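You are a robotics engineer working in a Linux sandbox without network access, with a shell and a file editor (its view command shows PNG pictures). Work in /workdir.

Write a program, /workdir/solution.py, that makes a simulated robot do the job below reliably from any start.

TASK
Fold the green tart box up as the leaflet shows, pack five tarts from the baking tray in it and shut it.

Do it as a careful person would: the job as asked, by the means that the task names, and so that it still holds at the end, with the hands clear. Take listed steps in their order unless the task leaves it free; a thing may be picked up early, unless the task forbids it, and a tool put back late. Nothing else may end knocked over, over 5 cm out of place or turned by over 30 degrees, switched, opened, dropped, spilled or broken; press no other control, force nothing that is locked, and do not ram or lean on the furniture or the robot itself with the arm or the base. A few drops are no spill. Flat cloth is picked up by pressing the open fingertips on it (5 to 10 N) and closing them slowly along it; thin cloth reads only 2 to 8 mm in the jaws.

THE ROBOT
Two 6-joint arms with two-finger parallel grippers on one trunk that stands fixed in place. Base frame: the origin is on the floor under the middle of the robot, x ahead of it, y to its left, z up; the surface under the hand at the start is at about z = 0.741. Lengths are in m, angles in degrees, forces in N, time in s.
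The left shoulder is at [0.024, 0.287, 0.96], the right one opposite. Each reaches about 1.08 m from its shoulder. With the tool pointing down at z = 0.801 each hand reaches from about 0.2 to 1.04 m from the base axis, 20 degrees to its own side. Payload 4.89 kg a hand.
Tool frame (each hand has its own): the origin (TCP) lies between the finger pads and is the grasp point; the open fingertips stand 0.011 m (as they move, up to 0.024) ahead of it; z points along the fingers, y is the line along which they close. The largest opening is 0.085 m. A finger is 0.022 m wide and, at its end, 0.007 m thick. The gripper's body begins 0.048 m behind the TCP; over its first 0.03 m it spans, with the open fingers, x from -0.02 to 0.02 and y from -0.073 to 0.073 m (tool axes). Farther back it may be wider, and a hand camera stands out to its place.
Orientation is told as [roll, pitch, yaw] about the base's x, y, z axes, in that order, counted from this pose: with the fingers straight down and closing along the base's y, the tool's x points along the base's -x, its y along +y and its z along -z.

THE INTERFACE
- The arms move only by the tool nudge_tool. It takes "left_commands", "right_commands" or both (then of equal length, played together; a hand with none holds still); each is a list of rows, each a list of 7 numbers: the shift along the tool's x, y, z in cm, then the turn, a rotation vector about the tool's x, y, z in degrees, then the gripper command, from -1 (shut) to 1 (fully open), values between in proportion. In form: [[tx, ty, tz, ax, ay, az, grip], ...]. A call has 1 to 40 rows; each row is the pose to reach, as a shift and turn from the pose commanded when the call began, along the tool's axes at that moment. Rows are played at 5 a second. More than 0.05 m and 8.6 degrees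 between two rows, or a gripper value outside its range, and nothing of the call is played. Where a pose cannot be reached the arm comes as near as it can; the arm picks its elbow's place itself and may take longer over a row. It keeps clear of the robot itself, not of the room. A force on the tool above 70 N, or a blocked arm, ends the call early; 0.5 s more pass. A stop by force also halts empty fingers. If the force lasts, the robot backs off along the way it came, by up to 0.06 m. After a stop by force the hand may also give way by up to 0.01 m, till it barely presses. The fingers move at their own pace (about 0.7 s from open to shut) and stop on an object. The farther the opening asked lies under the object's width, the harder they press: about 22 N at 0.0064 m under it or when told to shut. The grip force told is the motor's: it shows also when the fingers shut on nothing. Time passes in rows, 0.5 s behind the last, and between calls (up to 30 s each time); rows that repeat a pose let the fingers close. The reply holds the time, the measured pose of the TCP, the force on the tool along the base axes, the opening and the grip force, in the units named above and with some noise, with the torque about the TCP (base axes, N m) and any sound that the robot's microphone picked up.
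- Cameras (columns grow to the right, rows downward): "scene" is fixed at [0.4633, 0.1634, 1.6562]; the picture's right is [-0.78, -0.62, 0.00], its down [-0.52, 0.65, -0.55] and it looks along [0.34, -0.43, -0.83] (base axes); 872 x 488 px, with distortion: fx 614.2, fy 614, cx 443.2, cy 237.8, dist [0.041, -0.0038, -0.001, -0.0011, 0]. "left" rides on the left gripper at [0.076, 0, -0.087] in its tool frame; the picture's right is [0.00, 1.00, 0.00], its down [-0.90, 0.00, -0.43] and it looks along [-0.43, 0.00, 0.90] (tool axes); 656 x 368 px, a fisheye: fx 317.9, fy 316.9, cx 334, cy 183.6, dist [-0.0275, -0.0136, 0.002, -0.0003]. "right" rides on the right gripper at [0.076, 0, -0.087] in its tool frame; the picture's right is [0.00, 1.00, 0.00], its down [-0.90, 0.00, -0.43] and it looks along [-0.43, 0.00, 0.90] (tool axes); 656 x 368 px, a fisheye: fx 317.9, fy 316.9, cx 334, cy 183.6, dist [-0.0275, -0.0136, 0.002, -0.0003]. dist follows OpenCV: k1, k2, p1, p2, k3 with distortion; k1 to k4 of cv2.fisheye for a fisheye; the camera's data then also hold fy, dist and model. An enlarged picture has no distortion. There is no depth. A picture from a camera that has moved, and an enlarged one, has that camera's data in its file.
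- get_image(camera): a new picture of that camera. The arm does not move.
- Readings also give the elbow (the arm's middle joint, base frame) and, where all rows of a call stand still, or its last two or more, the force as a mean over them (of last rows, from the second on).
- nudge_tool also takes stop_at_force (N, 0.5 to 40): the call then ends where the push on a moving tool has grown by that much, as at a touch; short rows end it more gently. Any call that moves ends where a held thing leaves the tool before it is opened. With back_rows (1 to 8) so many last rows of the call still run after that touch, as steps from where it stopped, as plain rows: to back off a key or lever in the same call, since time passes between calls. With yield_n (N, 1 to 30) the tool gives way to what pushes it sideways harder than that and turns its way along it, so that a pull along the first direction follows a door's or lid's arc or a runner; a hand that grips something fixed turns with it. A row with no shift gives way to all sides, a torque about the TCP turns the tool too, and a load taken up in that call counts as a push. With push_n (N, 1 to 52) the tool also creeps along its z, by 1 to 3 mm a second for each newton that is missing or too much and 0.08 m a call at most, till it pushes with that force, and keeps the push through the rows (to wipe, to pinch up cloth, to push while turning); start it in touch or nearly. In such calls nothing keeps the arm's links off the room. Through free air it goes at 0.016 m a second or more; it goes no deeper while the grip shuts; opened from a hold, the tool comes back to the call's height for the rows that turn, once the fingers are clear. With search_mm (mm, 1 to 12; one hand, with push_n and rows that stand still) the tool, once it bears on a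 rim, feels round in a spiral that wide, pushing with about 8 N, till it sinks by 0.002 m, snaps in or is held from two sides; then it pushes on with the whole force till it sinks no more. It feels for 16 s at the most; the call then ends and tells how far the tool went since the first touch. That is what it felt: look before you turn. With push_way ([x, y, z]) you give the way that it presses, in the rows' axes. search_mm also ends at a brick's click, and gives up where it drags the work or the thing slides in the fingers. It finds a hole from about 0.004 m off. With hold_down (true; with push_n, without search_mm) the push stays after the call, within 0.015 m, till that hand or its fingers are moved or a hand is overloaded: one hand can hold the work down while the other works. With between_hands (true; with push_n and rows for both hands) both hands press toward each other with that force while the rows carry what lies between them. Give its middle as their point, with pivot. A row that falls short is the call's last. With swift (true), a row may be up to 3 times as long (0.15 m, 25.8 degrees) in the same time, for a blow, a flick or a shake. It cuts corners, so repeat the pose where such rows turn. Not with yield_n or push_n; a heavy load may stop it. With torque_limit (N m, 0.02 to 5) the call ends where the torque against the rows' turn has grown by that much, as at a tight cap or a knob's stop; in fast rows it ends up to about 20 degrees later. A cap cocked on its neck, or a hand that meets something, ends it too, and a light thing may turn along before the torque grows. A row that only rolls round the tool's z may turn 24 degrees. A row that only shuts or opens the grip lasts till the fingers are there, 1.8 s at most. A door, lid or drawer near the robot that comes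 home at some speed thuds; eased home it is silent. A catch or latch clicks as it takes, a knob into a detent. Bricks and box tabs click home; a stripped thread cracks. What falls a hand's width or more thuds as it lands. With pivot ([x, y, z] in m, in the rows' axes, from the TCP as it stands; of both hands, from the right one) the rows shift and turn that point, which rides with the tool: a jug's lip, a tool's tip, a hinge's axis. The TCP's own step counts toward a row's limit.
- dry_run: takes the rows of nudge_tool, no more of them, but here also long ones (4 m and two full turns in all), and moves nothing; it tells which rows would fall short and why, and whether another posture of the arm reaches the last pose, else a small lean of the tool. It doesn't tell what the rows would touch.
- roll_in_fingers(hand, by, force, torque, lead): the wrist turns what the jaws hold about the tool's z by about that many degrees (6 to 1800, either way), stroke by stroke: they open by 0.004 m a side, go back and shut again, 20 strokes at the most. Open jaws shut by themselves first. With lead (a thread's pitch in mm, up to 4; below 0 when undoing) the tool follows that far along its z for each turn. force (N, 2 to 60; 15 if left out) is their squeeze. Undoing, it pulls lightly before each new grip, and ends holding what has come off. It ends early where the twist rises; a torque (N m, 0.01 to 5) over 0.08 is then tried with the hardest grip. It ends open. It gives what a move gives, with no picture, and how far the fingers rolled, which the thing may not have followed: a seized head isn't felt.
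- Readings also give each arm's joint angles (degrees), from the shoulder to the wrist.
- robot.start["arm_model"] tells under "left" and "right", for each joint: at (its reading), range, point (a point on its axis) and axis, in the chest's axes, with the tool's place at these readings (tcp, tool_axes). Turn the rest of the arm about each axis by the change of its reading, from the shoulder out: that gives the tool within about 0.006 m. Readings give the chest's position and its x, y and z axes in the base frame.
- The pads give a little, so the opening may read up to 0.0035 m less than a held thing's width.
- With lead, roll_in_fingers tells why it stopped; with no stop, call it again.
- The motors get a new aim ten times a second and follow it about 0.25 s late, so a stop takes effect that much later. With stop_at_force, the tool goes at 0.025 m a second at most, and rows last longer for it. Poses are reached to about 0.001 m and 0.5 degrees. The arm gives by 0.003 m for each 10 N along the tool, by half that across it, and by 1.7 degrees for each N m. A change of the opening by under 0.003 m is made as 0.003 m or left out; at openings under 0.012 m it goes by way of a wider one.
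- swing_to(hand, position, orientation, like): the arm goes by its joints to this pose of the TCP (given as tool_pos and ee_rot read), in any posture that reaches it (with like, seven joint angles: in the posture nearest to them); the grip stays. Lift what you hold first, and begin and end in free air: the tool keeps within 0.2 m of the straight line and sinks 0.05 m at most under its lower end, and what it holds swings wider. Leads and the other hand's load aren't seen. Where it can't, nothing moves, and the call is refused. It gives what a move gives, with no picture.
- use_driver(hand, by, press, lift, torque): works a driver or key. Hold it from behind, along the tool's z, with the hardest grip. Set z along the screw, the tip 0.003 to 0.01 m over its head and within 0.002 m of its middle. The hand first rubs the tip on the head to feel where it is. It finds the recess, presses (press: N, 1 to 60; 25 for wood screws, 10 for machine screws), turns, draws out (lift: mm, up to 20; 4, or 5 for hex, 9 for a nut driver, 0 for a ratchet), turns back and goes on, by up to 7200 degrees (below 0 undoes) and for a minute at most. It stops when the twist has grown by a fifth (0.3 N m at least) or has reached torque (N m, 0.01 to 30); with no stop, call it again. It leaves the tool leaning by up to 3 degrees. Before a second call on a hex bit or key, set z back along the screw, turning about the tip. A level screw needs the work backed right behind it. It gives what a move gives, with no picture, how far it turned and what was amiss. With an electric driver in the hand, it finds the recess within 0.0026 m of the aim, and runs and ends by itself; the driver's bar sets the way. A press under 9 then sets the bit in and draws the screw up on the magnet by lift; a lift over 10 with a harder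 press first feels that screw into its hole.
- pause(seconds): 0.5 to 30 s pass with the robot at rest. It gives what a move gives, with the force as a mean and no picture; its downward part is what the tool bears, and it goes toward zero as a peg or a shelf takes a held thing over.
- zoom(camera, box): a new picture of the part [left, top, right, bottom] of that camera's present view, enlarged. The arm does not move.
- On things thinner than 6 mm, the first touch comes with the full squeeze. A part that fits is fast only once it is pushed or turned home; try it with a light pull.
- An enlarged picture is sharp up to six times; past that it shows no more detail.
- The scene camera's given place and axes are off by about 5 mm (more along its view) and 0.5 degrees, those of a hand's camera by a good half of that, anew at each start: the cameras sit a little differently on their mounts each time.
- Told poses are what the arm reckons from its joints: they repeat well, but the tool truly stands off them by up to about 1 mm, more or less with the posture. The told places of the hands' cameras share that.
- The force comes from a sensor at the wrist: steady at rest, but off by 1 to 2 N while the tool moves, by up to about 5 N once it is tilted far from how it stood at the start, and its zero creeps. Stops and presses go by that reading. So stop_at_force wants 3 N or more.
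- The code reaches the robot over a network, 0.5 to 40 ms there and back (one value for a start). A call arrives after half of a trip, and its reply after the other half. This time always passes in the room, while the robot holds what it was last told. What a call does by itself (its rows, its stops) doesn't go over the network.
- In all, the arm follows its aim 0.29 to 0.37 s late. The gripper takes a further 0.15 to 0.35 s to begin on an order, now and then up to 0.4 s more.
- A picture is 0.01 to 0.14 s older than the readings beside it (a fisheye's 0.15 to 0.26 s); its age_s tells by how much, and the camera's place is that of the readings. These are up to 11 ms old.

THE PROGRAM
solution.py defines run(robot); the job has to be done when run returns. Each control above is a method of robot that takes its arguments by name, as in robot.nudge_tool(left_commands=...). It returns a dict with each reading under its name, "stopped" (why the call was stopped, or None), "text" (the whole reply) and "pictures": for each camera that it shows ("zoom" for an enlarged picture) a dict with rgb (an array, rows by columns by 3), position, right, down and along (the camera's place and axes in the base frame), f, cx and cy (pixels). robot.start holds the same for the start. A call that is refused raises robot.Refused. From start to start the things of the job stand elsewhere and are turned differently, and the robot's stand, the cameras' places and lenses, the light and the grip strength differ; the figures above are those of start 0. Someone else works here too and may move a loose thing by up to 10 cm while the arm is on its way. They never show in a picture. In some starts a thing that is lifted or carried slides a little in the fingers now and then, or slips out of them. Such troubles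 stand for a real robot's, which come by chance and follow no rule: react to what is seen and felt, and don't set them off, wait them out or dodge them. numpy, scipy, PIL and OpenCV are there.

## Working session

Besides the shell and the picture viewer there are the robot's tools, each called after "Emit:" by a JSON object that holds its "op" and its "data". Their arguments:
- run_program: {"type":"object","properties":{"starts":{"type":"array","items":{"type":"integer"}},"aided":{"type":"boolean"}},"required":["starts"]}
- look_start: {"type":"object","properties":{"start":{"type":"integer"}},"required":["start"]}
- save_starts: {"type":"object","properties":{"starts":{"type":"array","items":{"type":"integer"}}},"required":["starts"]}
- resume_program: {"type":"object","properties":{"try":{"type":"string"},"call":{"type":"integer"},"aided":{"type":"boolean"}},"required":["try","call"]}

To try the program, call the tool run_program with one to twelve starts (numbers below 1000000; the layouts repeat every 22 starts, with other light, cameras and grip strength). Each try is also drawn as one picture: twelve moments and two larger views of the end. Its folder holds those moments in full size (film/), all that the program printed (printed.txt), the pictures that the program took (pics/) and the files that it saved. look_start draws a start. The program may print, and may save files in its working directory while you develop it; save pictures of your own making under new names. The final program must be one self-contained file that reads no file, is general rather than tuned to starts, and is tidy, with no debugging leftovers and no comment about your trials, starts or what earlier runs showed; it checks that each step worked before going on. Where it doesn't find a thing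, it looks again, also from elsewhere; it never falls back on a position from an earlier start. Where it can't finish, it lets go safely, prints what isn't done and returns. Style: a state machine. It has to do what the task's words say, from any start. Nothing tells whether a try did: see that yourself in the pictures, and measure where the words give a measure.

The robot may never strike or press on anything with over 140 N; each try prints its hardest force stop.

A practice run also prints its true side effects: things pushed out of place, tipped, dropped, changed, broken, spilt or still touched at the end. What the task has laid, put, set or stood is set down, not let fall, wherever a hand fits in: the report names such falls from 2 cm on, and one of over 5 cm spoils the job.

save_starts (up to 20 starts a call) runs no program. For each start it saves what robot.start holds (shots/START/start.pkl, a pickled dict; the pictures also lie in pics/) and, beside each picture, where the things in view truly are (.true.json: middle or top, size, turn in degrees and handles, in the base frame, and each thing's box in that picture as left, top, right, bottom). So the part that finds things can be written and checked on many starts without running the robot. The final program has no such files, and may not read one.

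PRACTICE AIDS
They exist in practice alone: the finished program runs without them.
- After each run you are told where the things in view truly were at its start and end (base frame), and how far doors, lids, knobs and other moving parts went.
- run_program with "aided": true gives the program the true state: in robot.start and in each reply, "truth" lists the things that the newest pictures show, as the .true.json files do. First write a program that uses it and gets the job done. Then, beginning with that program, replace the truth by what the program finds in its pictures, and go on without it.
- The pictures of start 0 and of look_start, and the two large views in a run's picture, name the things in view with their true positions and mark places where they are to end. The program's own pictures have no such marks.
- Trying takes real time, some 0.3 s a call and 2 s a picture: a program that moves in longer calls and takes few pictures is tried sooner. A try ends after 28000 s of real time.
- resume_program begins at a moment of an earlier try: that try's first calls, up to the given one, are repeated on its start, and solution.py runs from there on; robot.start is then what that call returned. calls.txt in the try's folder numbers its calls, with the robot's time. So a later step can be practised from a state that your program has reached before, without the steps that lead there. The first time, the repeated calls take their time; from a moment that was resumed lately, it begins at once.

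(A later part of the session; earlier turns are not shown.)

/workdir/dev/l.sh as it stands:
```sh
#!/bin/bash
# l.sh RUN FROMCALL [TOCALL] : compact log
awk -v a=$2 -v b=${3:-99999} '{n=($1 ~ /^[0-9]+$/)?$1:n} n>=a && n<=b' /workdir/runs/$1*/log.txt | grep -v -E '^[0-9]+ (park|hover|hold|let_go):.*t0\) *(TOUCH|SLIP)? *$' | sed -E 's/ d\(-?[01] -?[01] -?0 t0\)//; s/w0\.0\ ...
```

View /tmp/m.png

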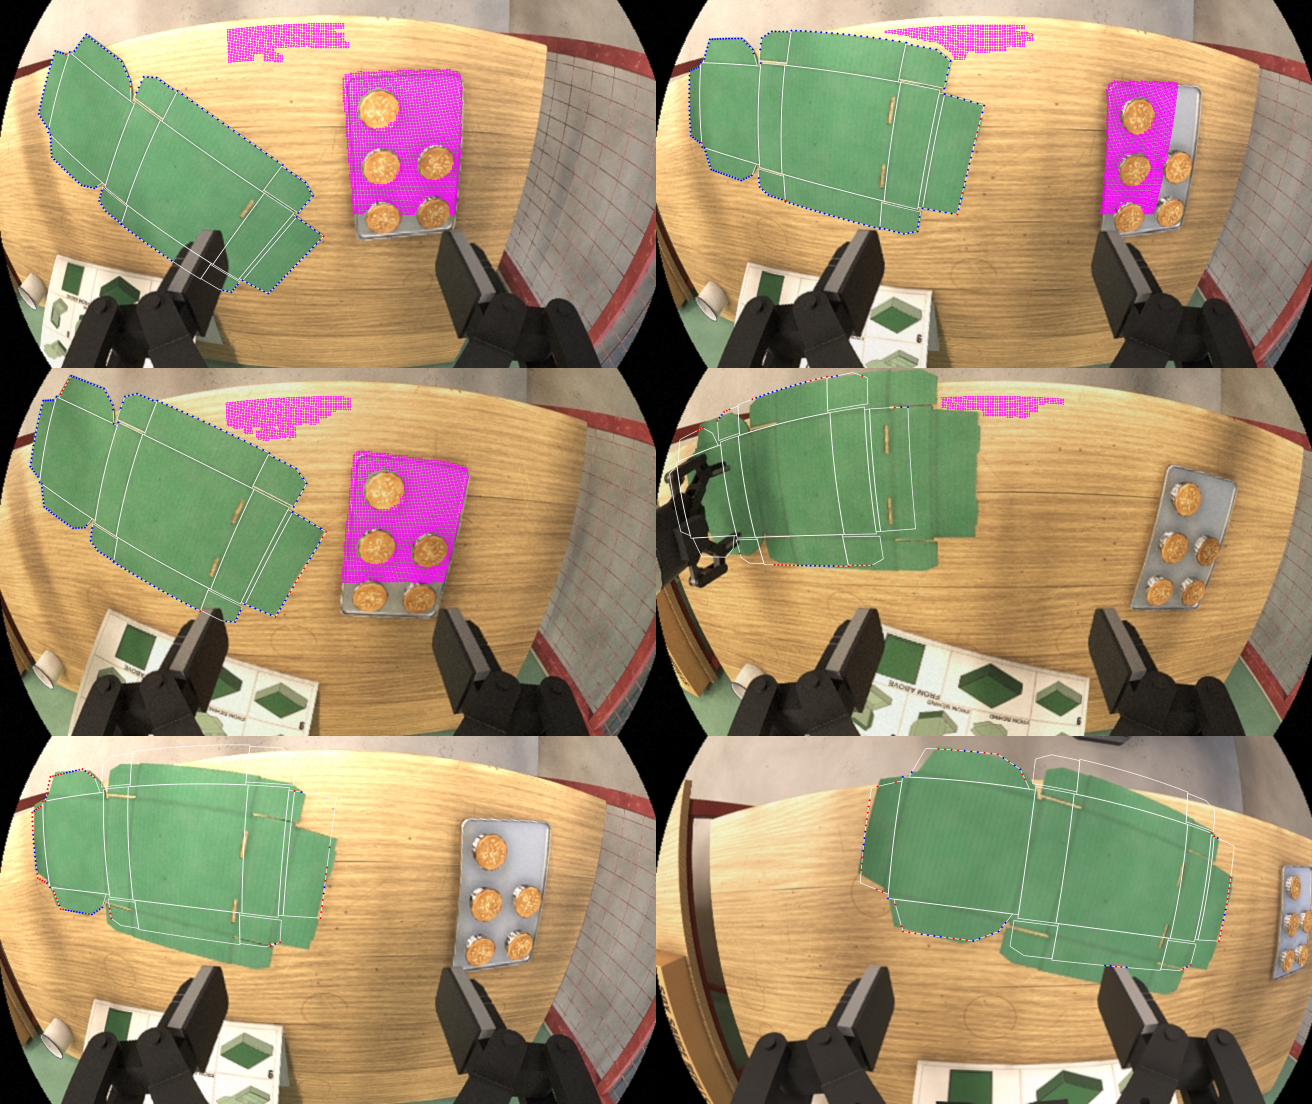

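```bash
cd /workdir && dev/l.sh 064_start2 140 | grep -v straighten | cut -c1-150; dev/l.sh 064_start0 154 171 | cut -c1-150;  dev/l.sh 064_start0 203 237 | cut -c1-150
```

```text
  LOOK 143 (652 -347 173.7) err(0.4 -1.3 -0.6|0.2) w1.1% ag211/288 NF88/81 FF80/84 FB88/80
144 take_side:727 R(91.5 34.4 62.6)w50.8/0.1 F(1 0 0)
145 take_side:728 R(88.0 19.1 20.5)w50.8/0.0 F(0 0 1)
146 clasp:734 R(87.4 17.5 17.2)w2.8/30.9 F(0 0 0) NS86
147 carry:745 R(87.7 17.2 19.8)w2.8/30.7 F(1 0 -1) d(8 -112 0 t1)
148 carry:747 R(87.7 18.3 21.0)w36.0/0.1 F(1 0 -1) d(0 2 0 t0)
149 carry:748 R(87.5 18.8 81.0)w36.0/0.0 F(1 0 -0) d(0 2 0 t0)
  LOOK 152 (656 -234 174.1) err(0.3 -0.6 -0.6|0.1) w0.3% ag342/383 NF88/81 FF80/84 FB88/80
  LOOK 155 (656 -233 174.0) err(0.7 -1.2 -0.6|-0.0) w1.0% ag238/315 NF88/81 FF80/84 FB88/80
156 take_side:727 R(86.8 34.4 62.4)w49.6/0.2 F(0 0 0)
157 take_side:728 R(87.2 18.6 20.2)w49.6/0.1 F(0 0 -0)
158 clasp:734 R(85.8 17.3 17.0)w2.8/30.2 F(0 0 0) d(0 2 0 t0) NS90 NF87
159 carry:745 R(86.7 17.1 19.7)w2.8/30.3 F(1 0 -1) d(-1 -19 0 t1)
160 carry:747 R(86.8 17.8 21.0)w36.0/0.1 F(0 0 -1) d(0 3 0 t0)
161 carry:748 R(86.7 17.9 81.0)w36.0/0.0 F(1 0 -1) d(0 3 0 t0)
  LOOK 164 (658 -213 173.9) err(0.9 -0.7 -0.6|-0.1) w0.2% ag363/413 FF80/84 FB88/80
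  LOOK 167 (658 -212 173.8) err(1.0 -1.5 -0.6|-0.0) w2.7% ag206/320 FF80/84 FB88/80
168 take_side:727 R(87.4 34.6 62.5)w50.4/0.0 F(0 0 0) d(-1 2 0 t0)
169 take_side:728 R(87.4 18.9 20.1)w50.4/0.1 F(0 0 0) d(-1 2 0 t0)
170 clasp:734 R(86.4 17.7 16.9)w2.8/31.2 F(0 0 0) d(0 2 0 t0)
171 carry:745 R(86.5 18.1 20.2)w3.2/31.0 F(0 1 0) d(-1 -21 0 t2) NS92 NF88
172 carry:747 R(87.0 13.5 21.6)w36.0/0.1 F(0 0 -0) d(0 8 0 t1) NS89 NF86
173 carry:748 R(86.8 13.9 81.5)w36.0/0.0 F(0 0 -1) d(0 8 0 t1)
174 park:656 L(-10.1 -227.9 289.9)w85.2/0.0 F(0 0 0) R(-50.0 161.8 290.3)w85.2/0.1 F(0 -1 -0) d(0 8 0 t1)
  LOOK 176 (660 -195 173.6) err(0.7 -0.8 -1.6|-0.4) w0.2% ag359/408 FF80/84 FB88/80 FW48/43 WT-5/-0
177 hover:668 R(0.3 28.8 100.3)w40.0/0.1 F(0 1 1) d(-1 1 0 t1)
  LOOK 179 (659 -194 173.6) err(1.5 -1.6 -1.6|0.0) w1.0% ag221/316 FS76/80 FF80/84 FB88/80 FW51/43 WT-7/0 IW-2/1
180 bear_down:677 R(2.1 28.7 18.0)w40.0/0.0 F(1 0 -0) d(-2 2 0 t1)
181 bear_down:678 R(1.8 27.9 9.9)w40.0/0.1 F(0 1 0) d(-2 2 0 t0) FW47 TOUCH
182 bear_down:681 R(0.7 27.9 9.0)w42.4/8.4 F(5 -1 30) d(-2 2 0 t0)
  LOOK 184 (659 -197 173.6) err(1.4 -0.3 0.4|0.2) w1.0% ag180/297 FF80/84 FB88/80 FW51/47 WT-6/-0
>> roll_front_wall: a move was stopped: stopped in row 6 (right hand): the force on the tool passed its limit at 70 N (the readings are from after the
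  LOOK 192 (658 -197 175.0) err(0.3 -1.1 -0.6|0.0) w0.3% ag344/383 FF80/86 FB88/80
===== roll_front_wall 192 t=380 NS89 NF86 FW46 NB81 IW1 FS89 FF86 FB80
  LOOK 195 (658 -196 175.0) err(0.7 -1.7 -0.6|0.1) w1.0% ag193/283 FF80/86 FB88/80
196 bear_down:677 R(0.7 28.7 18.2)w40.0/0.0 F(0 0 0) d(-1 2 0 t0)
197 bear_down:678 R(0.9 28.5 9.6)w40.0/0.0 F(0 0 1) d(-1 2 0 t0) TOUCH
198 bear_down:681 R(-0.2 28.7 9.2)w42.8/8.7 F(6 -1 31) d(-1 2 0 t0)
  LOOK 200 (658 -196 175.0) err(0.3 -1.8 0.4|0.1) w0.9% ag169/280 FF80/86 FB88/80
205 roll_front_wall:992 L(-2.6 -212.5 79.7) F(0 -1 1) d(-3 2 0 t0)
206 roll_front_wall:1000 L(-4.4 -72.5 85.0) F(0 -3 3) d(-3 2 0 t0) IW13 WT33 FW90 NF90
207 roll_front_wall:1000 L(-4.2 -60.6 24.6) F(2 4 5) d(-3 2 0 t0) IW59 WT98 FF90 NS90
208 roll_front_wall:1002 L(-4.7 -58.1 15.3) F(2 7 11) d(-3 2 0 t0)
209 roll_front_wall:1003 L(-4.1 -71.0 17.8) F(2 -1 1) d(-3 -4 0 t0) IW101 WT78 stopped in row 19 (right hand): the force on the tool passed its limit 
>> roll_front_wall: a move was stopped: stopped in row 19 (right hand): the force on the tool passed its limit at 70 N (the readings are from after th
210 let_go:757 L(20.2 -62.8 83.8) F(2 -1 0) d(-3 -4 0 t0) FS90
>> Not done: roll front wall, raise back wall, fold wings, fold flap, pack tarts, shut lid
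===== end 212 t=438 NS90 NF90 FW90 WT80 NB81 IW99 FS90 FF90 FB80
>> calls 212 real 536 NS90 NF90 FW90 WT80 NB81 IW99 FS90 FF90 FB80
154 roll_front_wall:992 L(-5.9 -212.6 79.3) F(-1 0 0) d(-2 2 0 t0)
155 roll_front_wall:1000 L(-5.3 -71.9 85.2) F(0 -2 3) d(-2 2 0 t0) IW13 WT33 FW90 NF90 FS87
156 roll_front_wall:1000 L(-5.0 -60.3 24.5) F(1 4 3) d(-2 2 0 t0) IW59 WT98 FF91 FS90
157 roll_front_wall:1002 L(-5.3 -57.8 16.1) F(1 8 9) d(-2 2 0 t0)
158 roll_front_wall:1003 L(-4.4 -72.5 18.7) F(-1 3 -1) d(-1 -7 2 t0) IW105 WT75 TOUCH
159 roll_front_wall:1005 L(-6.6 -39.3 113.1) F(0 1 -0) d(-1 -5 2 t0) WT78 IW101
160 roll_front_wall:1008 L(-7.8 -75.2 122.4) F(0 0 -0) d(-1 -5 2 t0)
  LOOK 162 (696 -219 183.3) err(0.4 -1.1 0.4|-0.1) w1.0% ag75/189 NF80/90 FB84/80 WT68/78
163 roll_front_wall:1011 L(-5.9 -89.1 67.3) F(0 0 -0)
164 roll_front_wall:1012 L(-5.8 -89.3 57.0) F(1 0 2) WT80 IW99 TOUCH click, click
165 roll_front_wall:1014 L(-6.2 -88.7 55.7) F(3 0 14) WT85 IW94
166 roll_front_wall:1017 L(-6.1 -89.8 97.0) F(1 0 0) d(-1 2 0 t0)
167 roll_front_wall:1018 R(2.5 31.2 52.5)w46.0/1.3 F(0 -1 0) d(0 5 0 t0) SLIP
168 roll_front_wall:1018 R(0.6 31.2 78.9)w40.2/0.1 F(1 0 0) d(0 5 0 t0)
  LOOK 171 (696 -223 183.4) err(0.1 -1.0 -0.6|-0.6) w0.1% ag335/379 FB84/80 WT68/85 IW100/94
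===== raise_back_wall 171 t=386 NS90 NF90 FW90 WT85 NB81 IW94 FS90 FF90 FB80
204 take_lid:1054 R(3.3 322.8 222.7)w60.1/0.2 F(2 1 -1) d(0 1 1 t0)
  LOOK 206 (695 -220 183.5) err(0.9 -1.3 0.4|-0.5) w1.4% ag337/435 NB80/85 WT68/84 IW100/95
207 take_lid:1056 R(2.3 244.5 147.1)w60.1/0.1 F(0 -1 1)
208 clasp:734 R(2.3 241.1 143.2)w2.7/17.0 F(0 0 1)
209 fold_wings:1124 R(0.3 108.7 205.6)w2.7/16.9 F(-3 -1 1) LID17 BW73 NB88 FB88
210 fold_wing:1147 L(105.0 145.5 166.0) F(5 0 1) d(-1 1 1 t0)
211 fold_wing:1148 L(102.7 103.1 165.8) F(5 2 -1) d(-30 0 -13 t1) NW53
212 fold_wing:1149 L(62.0 96.6 165.3) F(1 -4 -1) d(-10 -3 0 t2) NW164 LID21 BW68
213 fold_wing:1150 L(160.4 43.4 206.1) F(-3 0 -1) d(-8 -2 0 t2) NW96
214 fold_wing:1151 L(198.3 -44.0 267.2) F(-2 -1 -1) d(-8 -2 0 t2)
215 fold_wings:1128 R(5.3 115.1 205.9)w3.1/17.2 F(-2 -2 2) d(-5 -6 0 t1)
216 fold_wings:1128 R(4.9 111.5 206.4)w3.1/17.5 F(-3 0 3) d(-5 -3 0 t1) BW70
217 fold_wings:1128 R(4.6 110.9 206.7)w3.1/16.8 F(-1 1 2) d(-5 -3 0 t1)
218 fold_wing:1147 L(-100.8 149.0 167.5) F(-2 0 1) d(-3 -2 -1 t1)
219 fold_wing:1148 L(-100.7 119.1 165.0) F(-6 6 -1) d(39 -2 18 t0) FWG26
220 fold_wing:1149 L(-129.1 119.4 157.2) F(-20 5 -13) d(74 -13 3 t15) FWG103 LID26 BW61
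221 fold_wing:1150 L(-220.0 60.6 207.4) F(3 -1 -1) d(69 -17 0 t17) FL2 LID39 FWG60 BW50
222 fold_wing:1151 L(-258.7 -27.4 268.4) F(2 -1 -1) d(69 -17 0 t17)
223 fold_wings:1130 L(-379.8 -89.2 261.4) F(1 3 0) d(69 -17 1 t17)
224 fold_wings:1131 R(-61.8 131.3 206.7)w3.1/17.2 F(-3 1 4) d(64 -23 1 t16) BW48
225 fold_wings:1131 R(-55.6 128.4 206.1)w2.7/17.8 F(-4 -1 3) d(56 -20 1 t14)
226 fold_wings:1131 R(-55.9 122.2 207.4)w3.1/17.1 F(-4 0 4) d(54 -12 0 t14) BW51
227 fold_wings:1132 R(-32.1 246.3 143.9)w2.7/17.1 F(0 -1 1) d(76 5 10 t10) LID18 BW29 FB83 NB83
228 leave_lid:1086 R(-16.1 248.6 147.8)w60.8/0.0 F(0 -1 1) d(74 8 13 t0)
229 leave_lid:1087 R(-2.1 309.1 212.6)w60.8/0.2 F(0 -1 1) d(74 7 13 t0)
  LOOK 232 (623 -232 196.3) err(-1.8 0.1 0.4|-0.7) w0.1% ag274/310 WT62/84 IW100/95 BW32/29 LID13/17
>> fold_wings: the far wing stands at 60 degrees
  LOOK 237 (624 -231 196.3) err(-2.2 -0.6 0.4|-0.7) w0.1% ag265/296 WT61/84 IW100/95
===== fold_wings 237 t=542 NS89 NF90 FW90 WT84 NB83 IW95 BW29 FS89 FF90 NW96 LID17 FB83 FWG60
```

```bash
cd /workdir && grep -h clasp runs/064_start0/log.txt | cut -c1-70; grep -E 'straighten|let_go' runs/064_start2/log.txt | cut -c1-130; dev/l.sh 064_start0 238 285 | cut -c1-130; grep -E 'w0.0/' runs/064_start0/log.txt | sed -E 's/.*([LR])\(.*w0.0\/([0-9]+).*/\1\2/' | tr '\n' ' '; grep -E '^(205|206|207|208)\b' runs/064_start0/calls.txt | cut -c1-400
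```

```text
110 clasp:734 R(88.4 16.6 16.8)w2.7/17.0 F(0 -0 -0) d(-0 2 0 t0) NS84 
135 clasp:734 R(87.7 16.1 17.3)w2.7/16.9 F(-0 1 1) d(1 2 0 t0) NS87 NF
176 clasp:734 L(-2.5 -88.2 23.9)w9.7/22.3 F(0 -0 0) d(2 0 0 t0)  
180 clasp:734 R(0.2 255.7 196.9)w2.7/17.3 F(-0 -0 -0) d(2 -10 0 t30) L
208 clasp:734 R(2.3 241.1 143.2)w2.7/17.0 F(0 -0 1) d(-1 1 0 t0)  
243 clasp:734 R(86.8 18.8 20.4)w3.1/16.8 F(-1 1 0) d(-1 2 -0 t0)  
254 clasp:734 R(0.2 246.0 140.4)w2.7/17.3 F(-0 0 1) d(-0 -1 0 t1) FL-1
278 clasp:734 R(-2.5 255.3 164.7)w2.7/16.6 F(-0 0 0) d(1 2 -0 t0) FL-2
185 straighten_sides:1029 L(-119.6 -50.6 35.0)w0.0/29.0 F(-2 0 -1) d(-1 0 -0 t0)  
186 straighten_sides:1030 L(-107.4 -48.7 36.1)w0.0/28.6 F(0 -0 -0) d(1 1 1 t0) FF86 FS89 stopped in row 6 (right hand): the force 
187 let_go:757 L(-89.1 -79.6 97.5)w0.0/29.1 F(0 0 -1) d(1 1 1 t0)  
188 let_go:756 R(-1.7 29.4 12.1)w54.0/0.0 F(0 1 -0) d(1 1 1 t0)  
189 let_go:757 R(-1.0 69.5 67.1)w54.0/0.1 F(-0 0 -0) d(1 1 1 t0)  
201 straighten_sides:1029 L(-119.9 -52.4 34.7)w0.0/28.9 F(-2 0 -0) d(-1 2 0 t0)  
202 straighten_sides:1030 L(-124.0 -48.5 115.7)w0.0/29.0 F(0 -0 -1) d(2 1 1 t0)  
203 straighten_sides:1029 L(112.1 -53.4 36.3)w0.0/28.8 F(-0 0 -0) d(2 1 1 t0)  
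204 straighten_sides:1030 L(118.6 -51.0 114.6)w0.0/28.9 F(0 -0 -1) d(-3 2 -0 t0)  
210 let_go:757 L(20.2 -62.8 83.8)w0.0/28.9 F(2 -1 0) d(-3 -4 0 t0) FS90  
211 let_go:756 R(0.2 33.6 12.1)w54.0/0.1 F(0 -0 -0) d(-3 -4 0 t0)  
212 let_go:757 R(1.2 75.0 66.8)w54.0/0.0 F(0 0 -1) d(-3 -4 0 t0)  
  LOOK 240 (624 -230 196.2) err(-3.3 -1.4 0.4|-0.6) w1.2% ag233/306 FS93/89 WT59/84 IW100/95 NW92/96
241 take_side:727 R(83.3 33.8 61.9)w24.2/0.1 F(0 0 0) d(3 1 1 t0)
242 take_side:728 R(83.2 18.9 20.5)w24.2/0.0 F(-1 1 0) d(3 1 1 t0)
243 clasp:734 R(86.8 18.8 20.4)w3.1/16.8 F(-1 1 0) d(-1 2 0 t0)
244 carry:745 R(86.7 18.6 19.9)w3.1/17.2 F(1 1 1) d(-70 19 -14 t0)
245 carry:747 R(86.8 19.0 21.2)w35.9/0.0 F(1 1 0) d(0 2 0 t0)
246 carry:748 R(86.9 18.9 81.2)w35.9/0.1 F(1 1 0) d(0 2 0 t0)
  LOOK 249 (696 -227 181.8) err(0.5 -1.0 0.4|-0.2) w0.1% ag334/389 NB80/84 WT47/84 IW100/95
250 take_lid:1054 R(1.6 325.6 218.3)w60.1/0.1 F(1 2 -1)
  LOOK 252 (697 -227 181.9) err(0.2 -1.6 0.4|-0.1) w0.8% ag397/547 NB80/84 WT51/84 IW100/95 BW36/29 LID9/17 FWG53/60
253 take_lid:1056 R(0.1 247.0 144.4)w60.1/0.1 F(0 0 1) d(0 2 0 t0)
254 clasp:734 R(0.2 246.0 140.4)w2.7/17.3 F(0 0 1) d(0 -1 0 t1) FL-1 LID15
255 fold_wings:1124 R(0.3 115.3 206.0)w2.7/17.4 F(-3 -1 1) d(-1 -7 0 t1) LID26 BW63 FB87 NB88
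256 fold_wings:1128 R(0.4 115.4 205.8)w2.7/16.9 F(-2 -2 1) d(-1 -6 0 t1)
257 fold_wings:1128 R(1.1 115.2 206.1)w2.7/17.1 F(-3 0 0) d(-2 -6 0 t1)
258 fold_wings:1128 R(0.3 115.3 206.5)w2.7/16.4 F(-3 2 1) d(-1 -6 0 t1)
259 fold_wing:1147 L(-98.8 153.5 166.5) F(0 -2 0) d(-1 -6 0 t1)
260 fold_wing:1148 L(-92.8 88.7 166.5) F(-3 1 -1) d(2 -7 1 t1) FWG83
261 fold_wing:1149 L(-57.7 96.9 167.0) F(-5 -3 -1) d(2 -2 -1 t1) FWG161
262 fold_wing:1150 L(-154.2 46.8 206.9) F(-1 0 0) d(-1 -5 0 t1) FWG94
263 fold_wing:1151 L(-192.6 -40.6 269.2) F(-1 -1 -1) d(-1 -5 0 t1)
264 fold_wings:1130 L(-308.6 -106.6 260.4) F(0 3 0) d(-1 -5 0 t1)
265 fold_wings:1131 R(-0.2 115.4 206.5)w2.7/18.0 F(-3 1 1) d(-1 -6 0 t1)
266 fold_wings:1131 R(0.2 115.0 206.0)w2.7/17.9 F(-3 0 -0) d(0 -6 0 t1)
267 fold_wings:1131 R(0.0 114.6 205.8)w2.7/17.2 F(-4 -1 1) d(0 -6 0 t1)
268 fold_wings:1132 R(0.4 241.3 144.3)w2.7/17.4 F(0 0 -0) LID12 BW34 FB84 NB84
269 leave_lid:1086 R(0.5 245.2 148.4)w60.5/0.0 F(0 -1 0)
270 leave_lid:1087 R(0.9 308.0 212.3)w60.5/0.1 F(0 0 1)
  LOOK 273 (697 -225 181.9) err(0.1 -0.5 0.4|-0.1) w0.1% ag329/386 NB80/84 WT43/84 IW100/95
===== fold_flap 273 t=621 NS89 NF90 FW90 WT84 NB84 IW95 BW34 FS89 FF90 NW96 LID13 FB84 FWG94
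274 take_lid:1054 R(0.4 318.7 228.2)w60.1/0.0 F(2 1 -0)
  LOOK 276 (698 -224 182.4) err(-0.7 -2.0 0.4|0.4) w0.6% ag393/512 NB80/84 WT46/84 IW100/95 BW40/34 LID5/13 FWG99/94
277 take_lid:1056 R(-2.5 258.9 168.8)w60.1/0.1 F(0 0 0) d(1 2 0 t0)
278 clasp:734 R(-2.5 255.3 164.7)w2.7/16.6 F(0 0 0) d(1 2 0 t0) FL-2
279 fold_flap:1163 R(-1.7 285.8 80.9)w2.7/17.0 F(-4 -2 1) d(5 6 1 t25) FL116 LID20 BW29
280 fold_flap:1163 R(-0.8 261.3 153.4)w2.7/16.9 F(-3 0 0) d(4 1 1 t0) FL55 LID15
281 leave_lid:1086 R(-5.0 260.5 159.1)w60.5/0.1 F(-3 0 0) d(4 1 0 t0)
282 leave_lid:1087 R(-5.5 247.7 247.3)w60.5/0.0 F(-3 -1 -0) d(4 1 0 t0)
  LOOK 285 (694 -223 182.4) err(0.2 -1.0 0.4|0.4) w0.1% ag326/372 NB80/83 WT40/84 IW100/95
===== pack_tarts 285 t=644 NS89 NF90 FW90 WT84 NB83 IW95 BW29 FS89 FF90 NW96 LID15 FB83 FWG94 FL55
R17 R18 R17 R17 R18 R18 R17 R17 R17 R18 R18 R17 R17 R18 R18 R17 R17 R17 R17 R18 R17 R11 R12 L15 L16 L16 L16 L15 L15 R17 L18 L18 L12 L17 L18 L17 L17 L17 L18 L17 L17 L12 L17 L17 L17 L18 L18 L17 L17 L16 L17 L16 L17 L16 L17 L17 L18 L18 L17 L18 L17 L17 L17 L17 L17 L18 L17 L18 L17 L17 L17 R17 L17 L17 R17 R17 L18 L17 R17 205 459.1 s get_image
206 459.2 s get_image
207 464.6 s nudge_tool
208 467.2 s nudge_tool
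```

```bash
cd /workdir && wc -l src/*.py dev/*.py dev/*.sh && cat src/1_core.py src/2_box.py
```

```text
  213 src/1_core.py
  139 src/2_box.py
  237 src/3_vision.py
  170 src/4_job.py
  534 src/5_steps.py
  199 dev/base.py
   37 dev/cam.py
   11 dev/clut.py
   12 dev/e.py
   28 dev/e_close.py
   43 dev/e_lid.py
   30 dev/e_upto_fw.py
   96 dev/hook.py
   20 dev/lib.py
   21 dev/look.py
   13 dev/mont.py
    6 dev/sub.py
   15 dev/t_tarts.py
   12 dev/top.py
   21 dev/x1.py
    7 dev/build.sh
    3 dev/l.sh
   15 dev/s.sh
 1882 total
"""Fold the green tart box as its leaflet shows, pack five tarts in it and shut it.

Lengths are in mm, angles in degrees, forces in N. Most moves are written in the
box's own frame: its origin lies on the table under the middle of the base, X points
to the near side (toward the robot), Y to the lid, Z up.
"""
from collections import Counter, namedtuple

import cv2
import numpy as np
from scipy.ndimage import map_coordinates
from scipy.spatial.transform import Rotation

LEFT, RIGHT, SCENE = 'left', 'right', 'scene'
X, Y, Z = np.eye(3)


class Setback(Exception):
    """A step did not go as planned: let go, look again and carry on from what is seen."""


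# ---------------------------------------------------------------- geometry

def sin(angle):
    return np.sin(np.radians(angle))


def cos(angle):
    return np.cos(np.radians(angle))


def unit(vector):
    return np.asarray(vector, float) / np.linalg.norm(vector)


def bearing(vector):
    return np.degrees(np.arctan2(vector[1], vector[0]))


def wrapped(angle):
    return (angle + 180) % 360 - 180


def turn(axis, angle):
    return Rotation.from_rotvec(unit(axis) * angle, degrees=True).as_matrix()


def tool(along, camera):
    """Tool axes with the fingers along one direction and the camera toward another."""
    z = unit(along)
    y = unit(np.cross(z, camera))
    return np.stack([np.cross(y, z), y, z], axis=1)


def leaning(tilt, toward, camera):
    """Tool axes with the fingers tilted from straight down toward a level direction."""
    return tool(sin(tilt) * unit(toward) - cos(tilt) * Z, camera)


# ---------------------------------------------------------------- hands

Pose = namedtuple('Pose', 'at axes opening')

OPEN = 85.0
PAD = 6.5            # a finger's thickness at its tip
FINGER = 12.3        # and farther up
HALF_WIDTH = 11.0    # half of a finger's width
TOOL_DOWN = np.diag([-1.0, 1.0, -1.0])


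def tip_length(opening):
    """How far the fingertips stand ahead of the TCP."""
    return np.sqrt(57.15 ** 2 - (opening / 2 - 5.2) ** 2) - 33.0


def tip_pose(point, axes, opening=0.0, contact=(0, 0, 0)):
    """The pose that brings a contact (tool axes, from between the fingertips) to a point."""
    return Pose(point - axes @ (contact + tip_length(opening) * Z), axes, opening)


def shifted(pose, shift):
    return pose._replace(at=pose.at + shift)


def opened(pose, opening):
    return pose._replace(opening=opening)


def between(start, poses, step, swing):
    """The poses, with enough others between them to keep every row short."""
    path = []
    for goal in poses:
        spin = Rotation.from_matrix(start.axes.T @ goal.axes).as_rotvec(degrees=True)
        way = goal.at - start.at
        count = int(np.ceil(max(np.linalg.norm(way) / step, np.linalg.norm(spin) / swing, 1)))
        for share in np.arange(1, count + 1) / count:
            axes = start.axes @ Rotation.from_rotvec(spin * share, degrees=True).as_matrix()
            opening = start.opening + share * (goal.opening - start.opening)
            path.append(Pose(start.at + share * way, axes, opening))
        start = goal
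    return path


class Hands:
    """Moves the two hands through poses given in the base frame."""

    def __init__(self, robot):
        self.robot, self.reply = robot, robot.start
        self.aim = {hand: self.pose(hand) for hand in (LEFT, RIGHT)}
        self.tare = {hand: np.zeros(3) for hand in (LEFT, RIGHT)}
        self.clicks = 0

    def pose(self, hand):
        angles = self.reply[f'{hand}_ee_rot']
        axes = Rotation.from_euler('xyz', angles, degrees=True).as_matrix() @ TOOL_DOWN
        return Pose(1000 * np.array(self.reply[f'{hand}_tool_pos']), axes,
                    1000 * self.reply[f'{hand}_opening'])

    def tip(self, hand, contact=(0, 0, 0)):
        at, axes, opening = self.pose(hand)
        return at + axes @ (contact + tip_length(opening) * Z)

    def force(self, hand):
        """The force on the tool, counted from its last rest in free air."""
        reading = self.reply.get(f'{hand}_mean force', self.reply[f'{hand}_ft_force'])
        return np.array(reading) - self.tare[hand]

    def squeeze(self, hand):
        return self.reply[f'{hand}_grasp_force']

    def sync(self, hand):
        self.aim[hand] = opened(self.pose(hand), self.aim[hand].opening)

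    def note(self, reply):
        self.reply = reply
        self.clicks += str(reply.get('heard', '')).count('click')

    def wait(self, seconds):
        self.note(self.robot.pause(seconds=seconds))

    def rows(self, hand, path):
        at, axes, _ = self.aim[hand]
        return [np.r_[axes.T @ (pose.at - at) / 10,
                      Rotation.from_matrix(axes.T @ pose.axes).as_rotvec(degrees=True),
                      np.clip(2 * pose.opening / OPEN - 1, -1, 1)].tolist() for pose in path]

    def play(self, paths, **options):
        """Play one path a hand, row by row. Returns None, 'touch' or 'slip'."""
        for first in range(0, max(map(len, paths.values())), 40):
            parts = {hand: path[first:first + 40] for hand, path in paths.items()}
            rows = {f'{hand}_commands': self.rows(hand, part) for hand, part in parts.items()}
            self.note(self.robot.nudge_tool(**rows, **options))
            stopped = self.reply['stopped']
            for hand, part in parts.items():
                self.aim[hand] = part[-1]
                give = 0.6 * np.linalg.norm(self.force(hand))
                short = np.linalg.norm(self.pose(hand).at - part[-1].at) - give
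                if stopped or 'push_n' in options:
                    self.sync(hand)
                elif short > 4:
                    self.fell_short(hand, short)
            if stopped and 'as was asked' in stopped:
                return 'touch'
            if stopped and 'held thing' in stopped:
                return 'slip'
            if stopped:
                raise Setback(f'a move was stopped: {stopped}')
        return None

    def fell_short(self, hand, distance):
        self.sync(hand)
        if distance > 30:
            raise Setback(f'the {hand} hand fell {distance:.0f} mm short of its aim')

    def move(self, hand, poses, step=40, swing=8, **options):
        return self.play({hand: between(self.aim[hand], poses, step, swing)}, **options)

    def travel(self, **ways):
        """Move empty hands to places in free air, and take the forces there as zero."""
        for _ in range(3):
            paths = {hand: between(self.aim[hand], poses, 40, 8) for hand, poses in ways.items()}
            count = max(map(len, paths.values())) + 2
            if not self.play({hand: path + path[-1:] * (count - len(path))
                              for hand, path in paths.items()}):
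                break
        for hand in ways:
            self.sync(hand)
            self.tare[hand] = self.tare[hand] + self.force(hand)

    def touch(self, hand, pose, force=4, step=2):
        """Creep toward a pose; tell whether something was met on the way."""
        return self.move(hand, [pose] * 2, step, stop_at_force=force) == 'touch'

    def press(self, hand, force, poses=None, keep=True, **options):
        """Bear straight down with a force, standing still or along some poses."""
        down = (self.aim[hand].axes.T @ -Z).tolist()
        return self.move(hand, poses or [self.aim[hand]] * 5, push_n=force, push_way=down,
                         hold_down=keep, **options)

    def set_opening(self, hand, opening):
        self.move(hand, [opened(self.aim[hand], opening)] * 4)

    def withdraw(self, hand, distance, way=Z):
        """Leave a contact in a straight line."""
        goal = shifted(self.aim[hand], distance * way)
        for _ in range(3):
            rows = self.rows(hand, between(self.aim[hand], [goal] * 3, 20, 8))
            self.note(self.robot.nudge_tool(**{f'{hand}_commands': rows}))
            self.sync(hand)
            if not self.reply['stopped']:
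                break


# ---------------------------------------------------------------- the box

Panel = namedtuple('Panel', 'parent hinge outward corners')

CARD = 3.0
HALF_X, HALF_Y = 86.5, 91.5     # from the middle of the base to its creases
WALL = 51.0                     # the height of sides and walls
EAR_Y, EAR = 88.2, 59.0         # where an ear is hinged, and its length
LID, LID_HALF = 173.0, 81.7
WING = 42.3                     # the depth of the lid's wings and flap
SIDES = {'near': 1, 'far': -1}


def cut_blank():
    """The panels of the flat blank, each after the panel that it is hinged to."""
    def strip(parent, start, end, half, end_half=None):
        end_half = end_half or half
        corners = [(-half, start), (half, start), (end_half, end), (-end_half, end)]
        return Panel(parent, start * Y, np.sign(end) * Y, np.array(corners))

    lid_start = HALF_Y + WALL
    panels = {
        'base': strip(None, -HALF_Y, HALF_Y, HALF_X),
        'front wall': strip('base', -HALF_Y, -142.5, HALF_X),
        'wall top': strip('front wall', -142.5, -149.3, 83),
        'inner wall': strip('wall top', -149.3, -199.8, 83, 80),
        'back wall': strip('base', HALF_Y, lid_start, HALF_X),
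        'lid': strip('back wall', lid_start, lid_start + LID, LID_HALF),
        'flap': strip('lid', lid_start + LID, lid_start + LID + WING, 76, 65),
    }
    side = [(HALF_X, -EAR_Y), (HALF_X + WALL, -EAR_Y), (HALF_X + WALL, EAR_Y), (HALF_X, EAR_Y)]
    ear = [(90, EAR_Y), (135.5, EAR_Y), (135.5, 127), (125, EAR_Y + EAR), (90, EAR_Y + EAR)]
    wing = [(LID_HALF, 150), (107, 165), (LID_HALF + WING, 196), (LID_HALF + WING, 291),
            (LID_HALF, 307)]
    for name, sx in SIDES.items():
        panels[f'{name} side'] = Panel('base', sx * HALF_X * X, sx * X, np.array(side) * (sx, 1))
        panels[f'{name} wing'] = Panel('lid', sx * LID_HALF * X, sx * X, np.array(wing) * (sx, 1))
        for end, sy in (('front', -1), ('back', 1)):
            panels[f'{name} {end} ear'] = Panel(f'{name} side', sy * EAR_Y * Y, sy * Y,
                                                np.array(ear) * (sx, sy))
    return panels


def rim_points(corners, spacing=9.0):
    """Points round a panel, in the middle of the card's thickness."""
    sides = zip(corners, np.roll(corners, -1, axis=0))
    rim = np.vstack([np.linspace(a, b, int(np.linalg.norm(b - a) / spacing) + 1, endpoint=False)
                     for a, b in sides])
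    return np.c_[rim, np.full(len(rim), CARD / 2)]


PANELS = cut_blank()
RIMS = {name: rim_points(panel.corners) for name, panel in PANELS.items()}


class Frame:
    """A level frame on the table."""

    def __init__(self, origin, yaw):
        self.origin, self.yaw, self.axes = np.array(origin, float), yaw, turn(Z, yaw)

    def world(self, points):
        return self.origin + np.asarray(points, float) @ self.axes.T

    def local(self, points):
        return (points - self.origin) @ self.axes

    def pose(self, point, axes, opening=0.0, contact=(0, 0, 0)):
        return tip_pose(self.world(point), self.axes @ axes, opening, contact)

    def beside(self, x=0.0, y=0.0, yaw=0.0):
        return Frame(self.world((x, y, 0)), self.yaw + yaw)


class Box(Frame):
    """Where the box stands ('x', 'y', 'z', 'yaw') and how far each panel is folded."""

    def __init__(self, values):
        self.values = {**dict.fromkeys(PANELS, 0.0), **values}
        super().__init__([self.values[name] for name in 'xyz'], self.values['yaw'])

    def __getitem__(self, name):
        return self.values[name]

    def having(self, values):
        return Box({**self.values, **values})

    def placed(self, frame):
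        return self.having({'x': frame.origin[0], 'y': frame.origin[1], 'yaw': frame.yaw})

    def panels(self):
        """Each panel's rim and normal, in the base frame."""
        folds = {}
        for name, panel in PANELS.items():
            axes, origin = folds.get(panel.parent, (self.axes, self.origin))
            fold = turn(np.cross(panel.outward, Z), self[name])
            hinge = panel.hinge + CARD / 2 * Z
            folds[name] = axes @ fold, origin + axes @ (hinge - fold @ hinge)
        return [(RIMS[name] @ axes.T + origin, axes[:, 2]) for name, (axes, origin) in folds.items()]

    def rim(self):
        return np.vstack([rim for rim, _ in self.panels()])


def shut_fingers():
    """Points on the outside of the shut fingers, in tool axes from their tip."""
    blocks = ((HALF_WIDTH, PAD, 0, 37.5), (8.5, FINGER, 6.5, 37.5), (14, 14, 37.5, 60))
    return np.array([point for x, y, low, high in blocks for z in np.arange(low, high, 1.5)
                     for share in np.linspace(-1, 1, 7) for sign in (-1, 1)
                     for point in ((share * x, sign * y, -z), (sign * x, share * y, -z))])


class Crease:
    """A spot on a panel's hinge, in some frame. The panel folds from outward to inward."""

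    FINGERS = shut_fingers()

    def __init__(self, frame, spot, outward, inward, length, half_span):
        self.frame, self.spot = frame, np.array(spot, float)
        self.outward, self.inward = outward, inward
        self.length, self.half_span = length, half_span

    def along(self, angle):
        return cos(angle) * self.outward + sin(angle) * self.inward

    def back(self, angle, radius):
        """A point on the back of the panel."""
        return self.spot + radius * self.along(angle) + CARD / 2 * self.along(angle - 90)

    def push(self, angle, radius, axes):
        """The pose in which the shut fingers just touch the back of the panel."""
        tip, normal = radius * self.along(angle), self.along(angle + 90)
        points = tip + self.FINGERS @ axes.T
        over = ((points @ self.along(angle) < self.length)
                & (np.abs(points @ np.cross(self.outward, self.inward)) < self.half_span))
        depth = (points[over] @ normal).max() + CARD / 2
        return self.frame.pose(self.spot + tip - depth * normal, axes)
```

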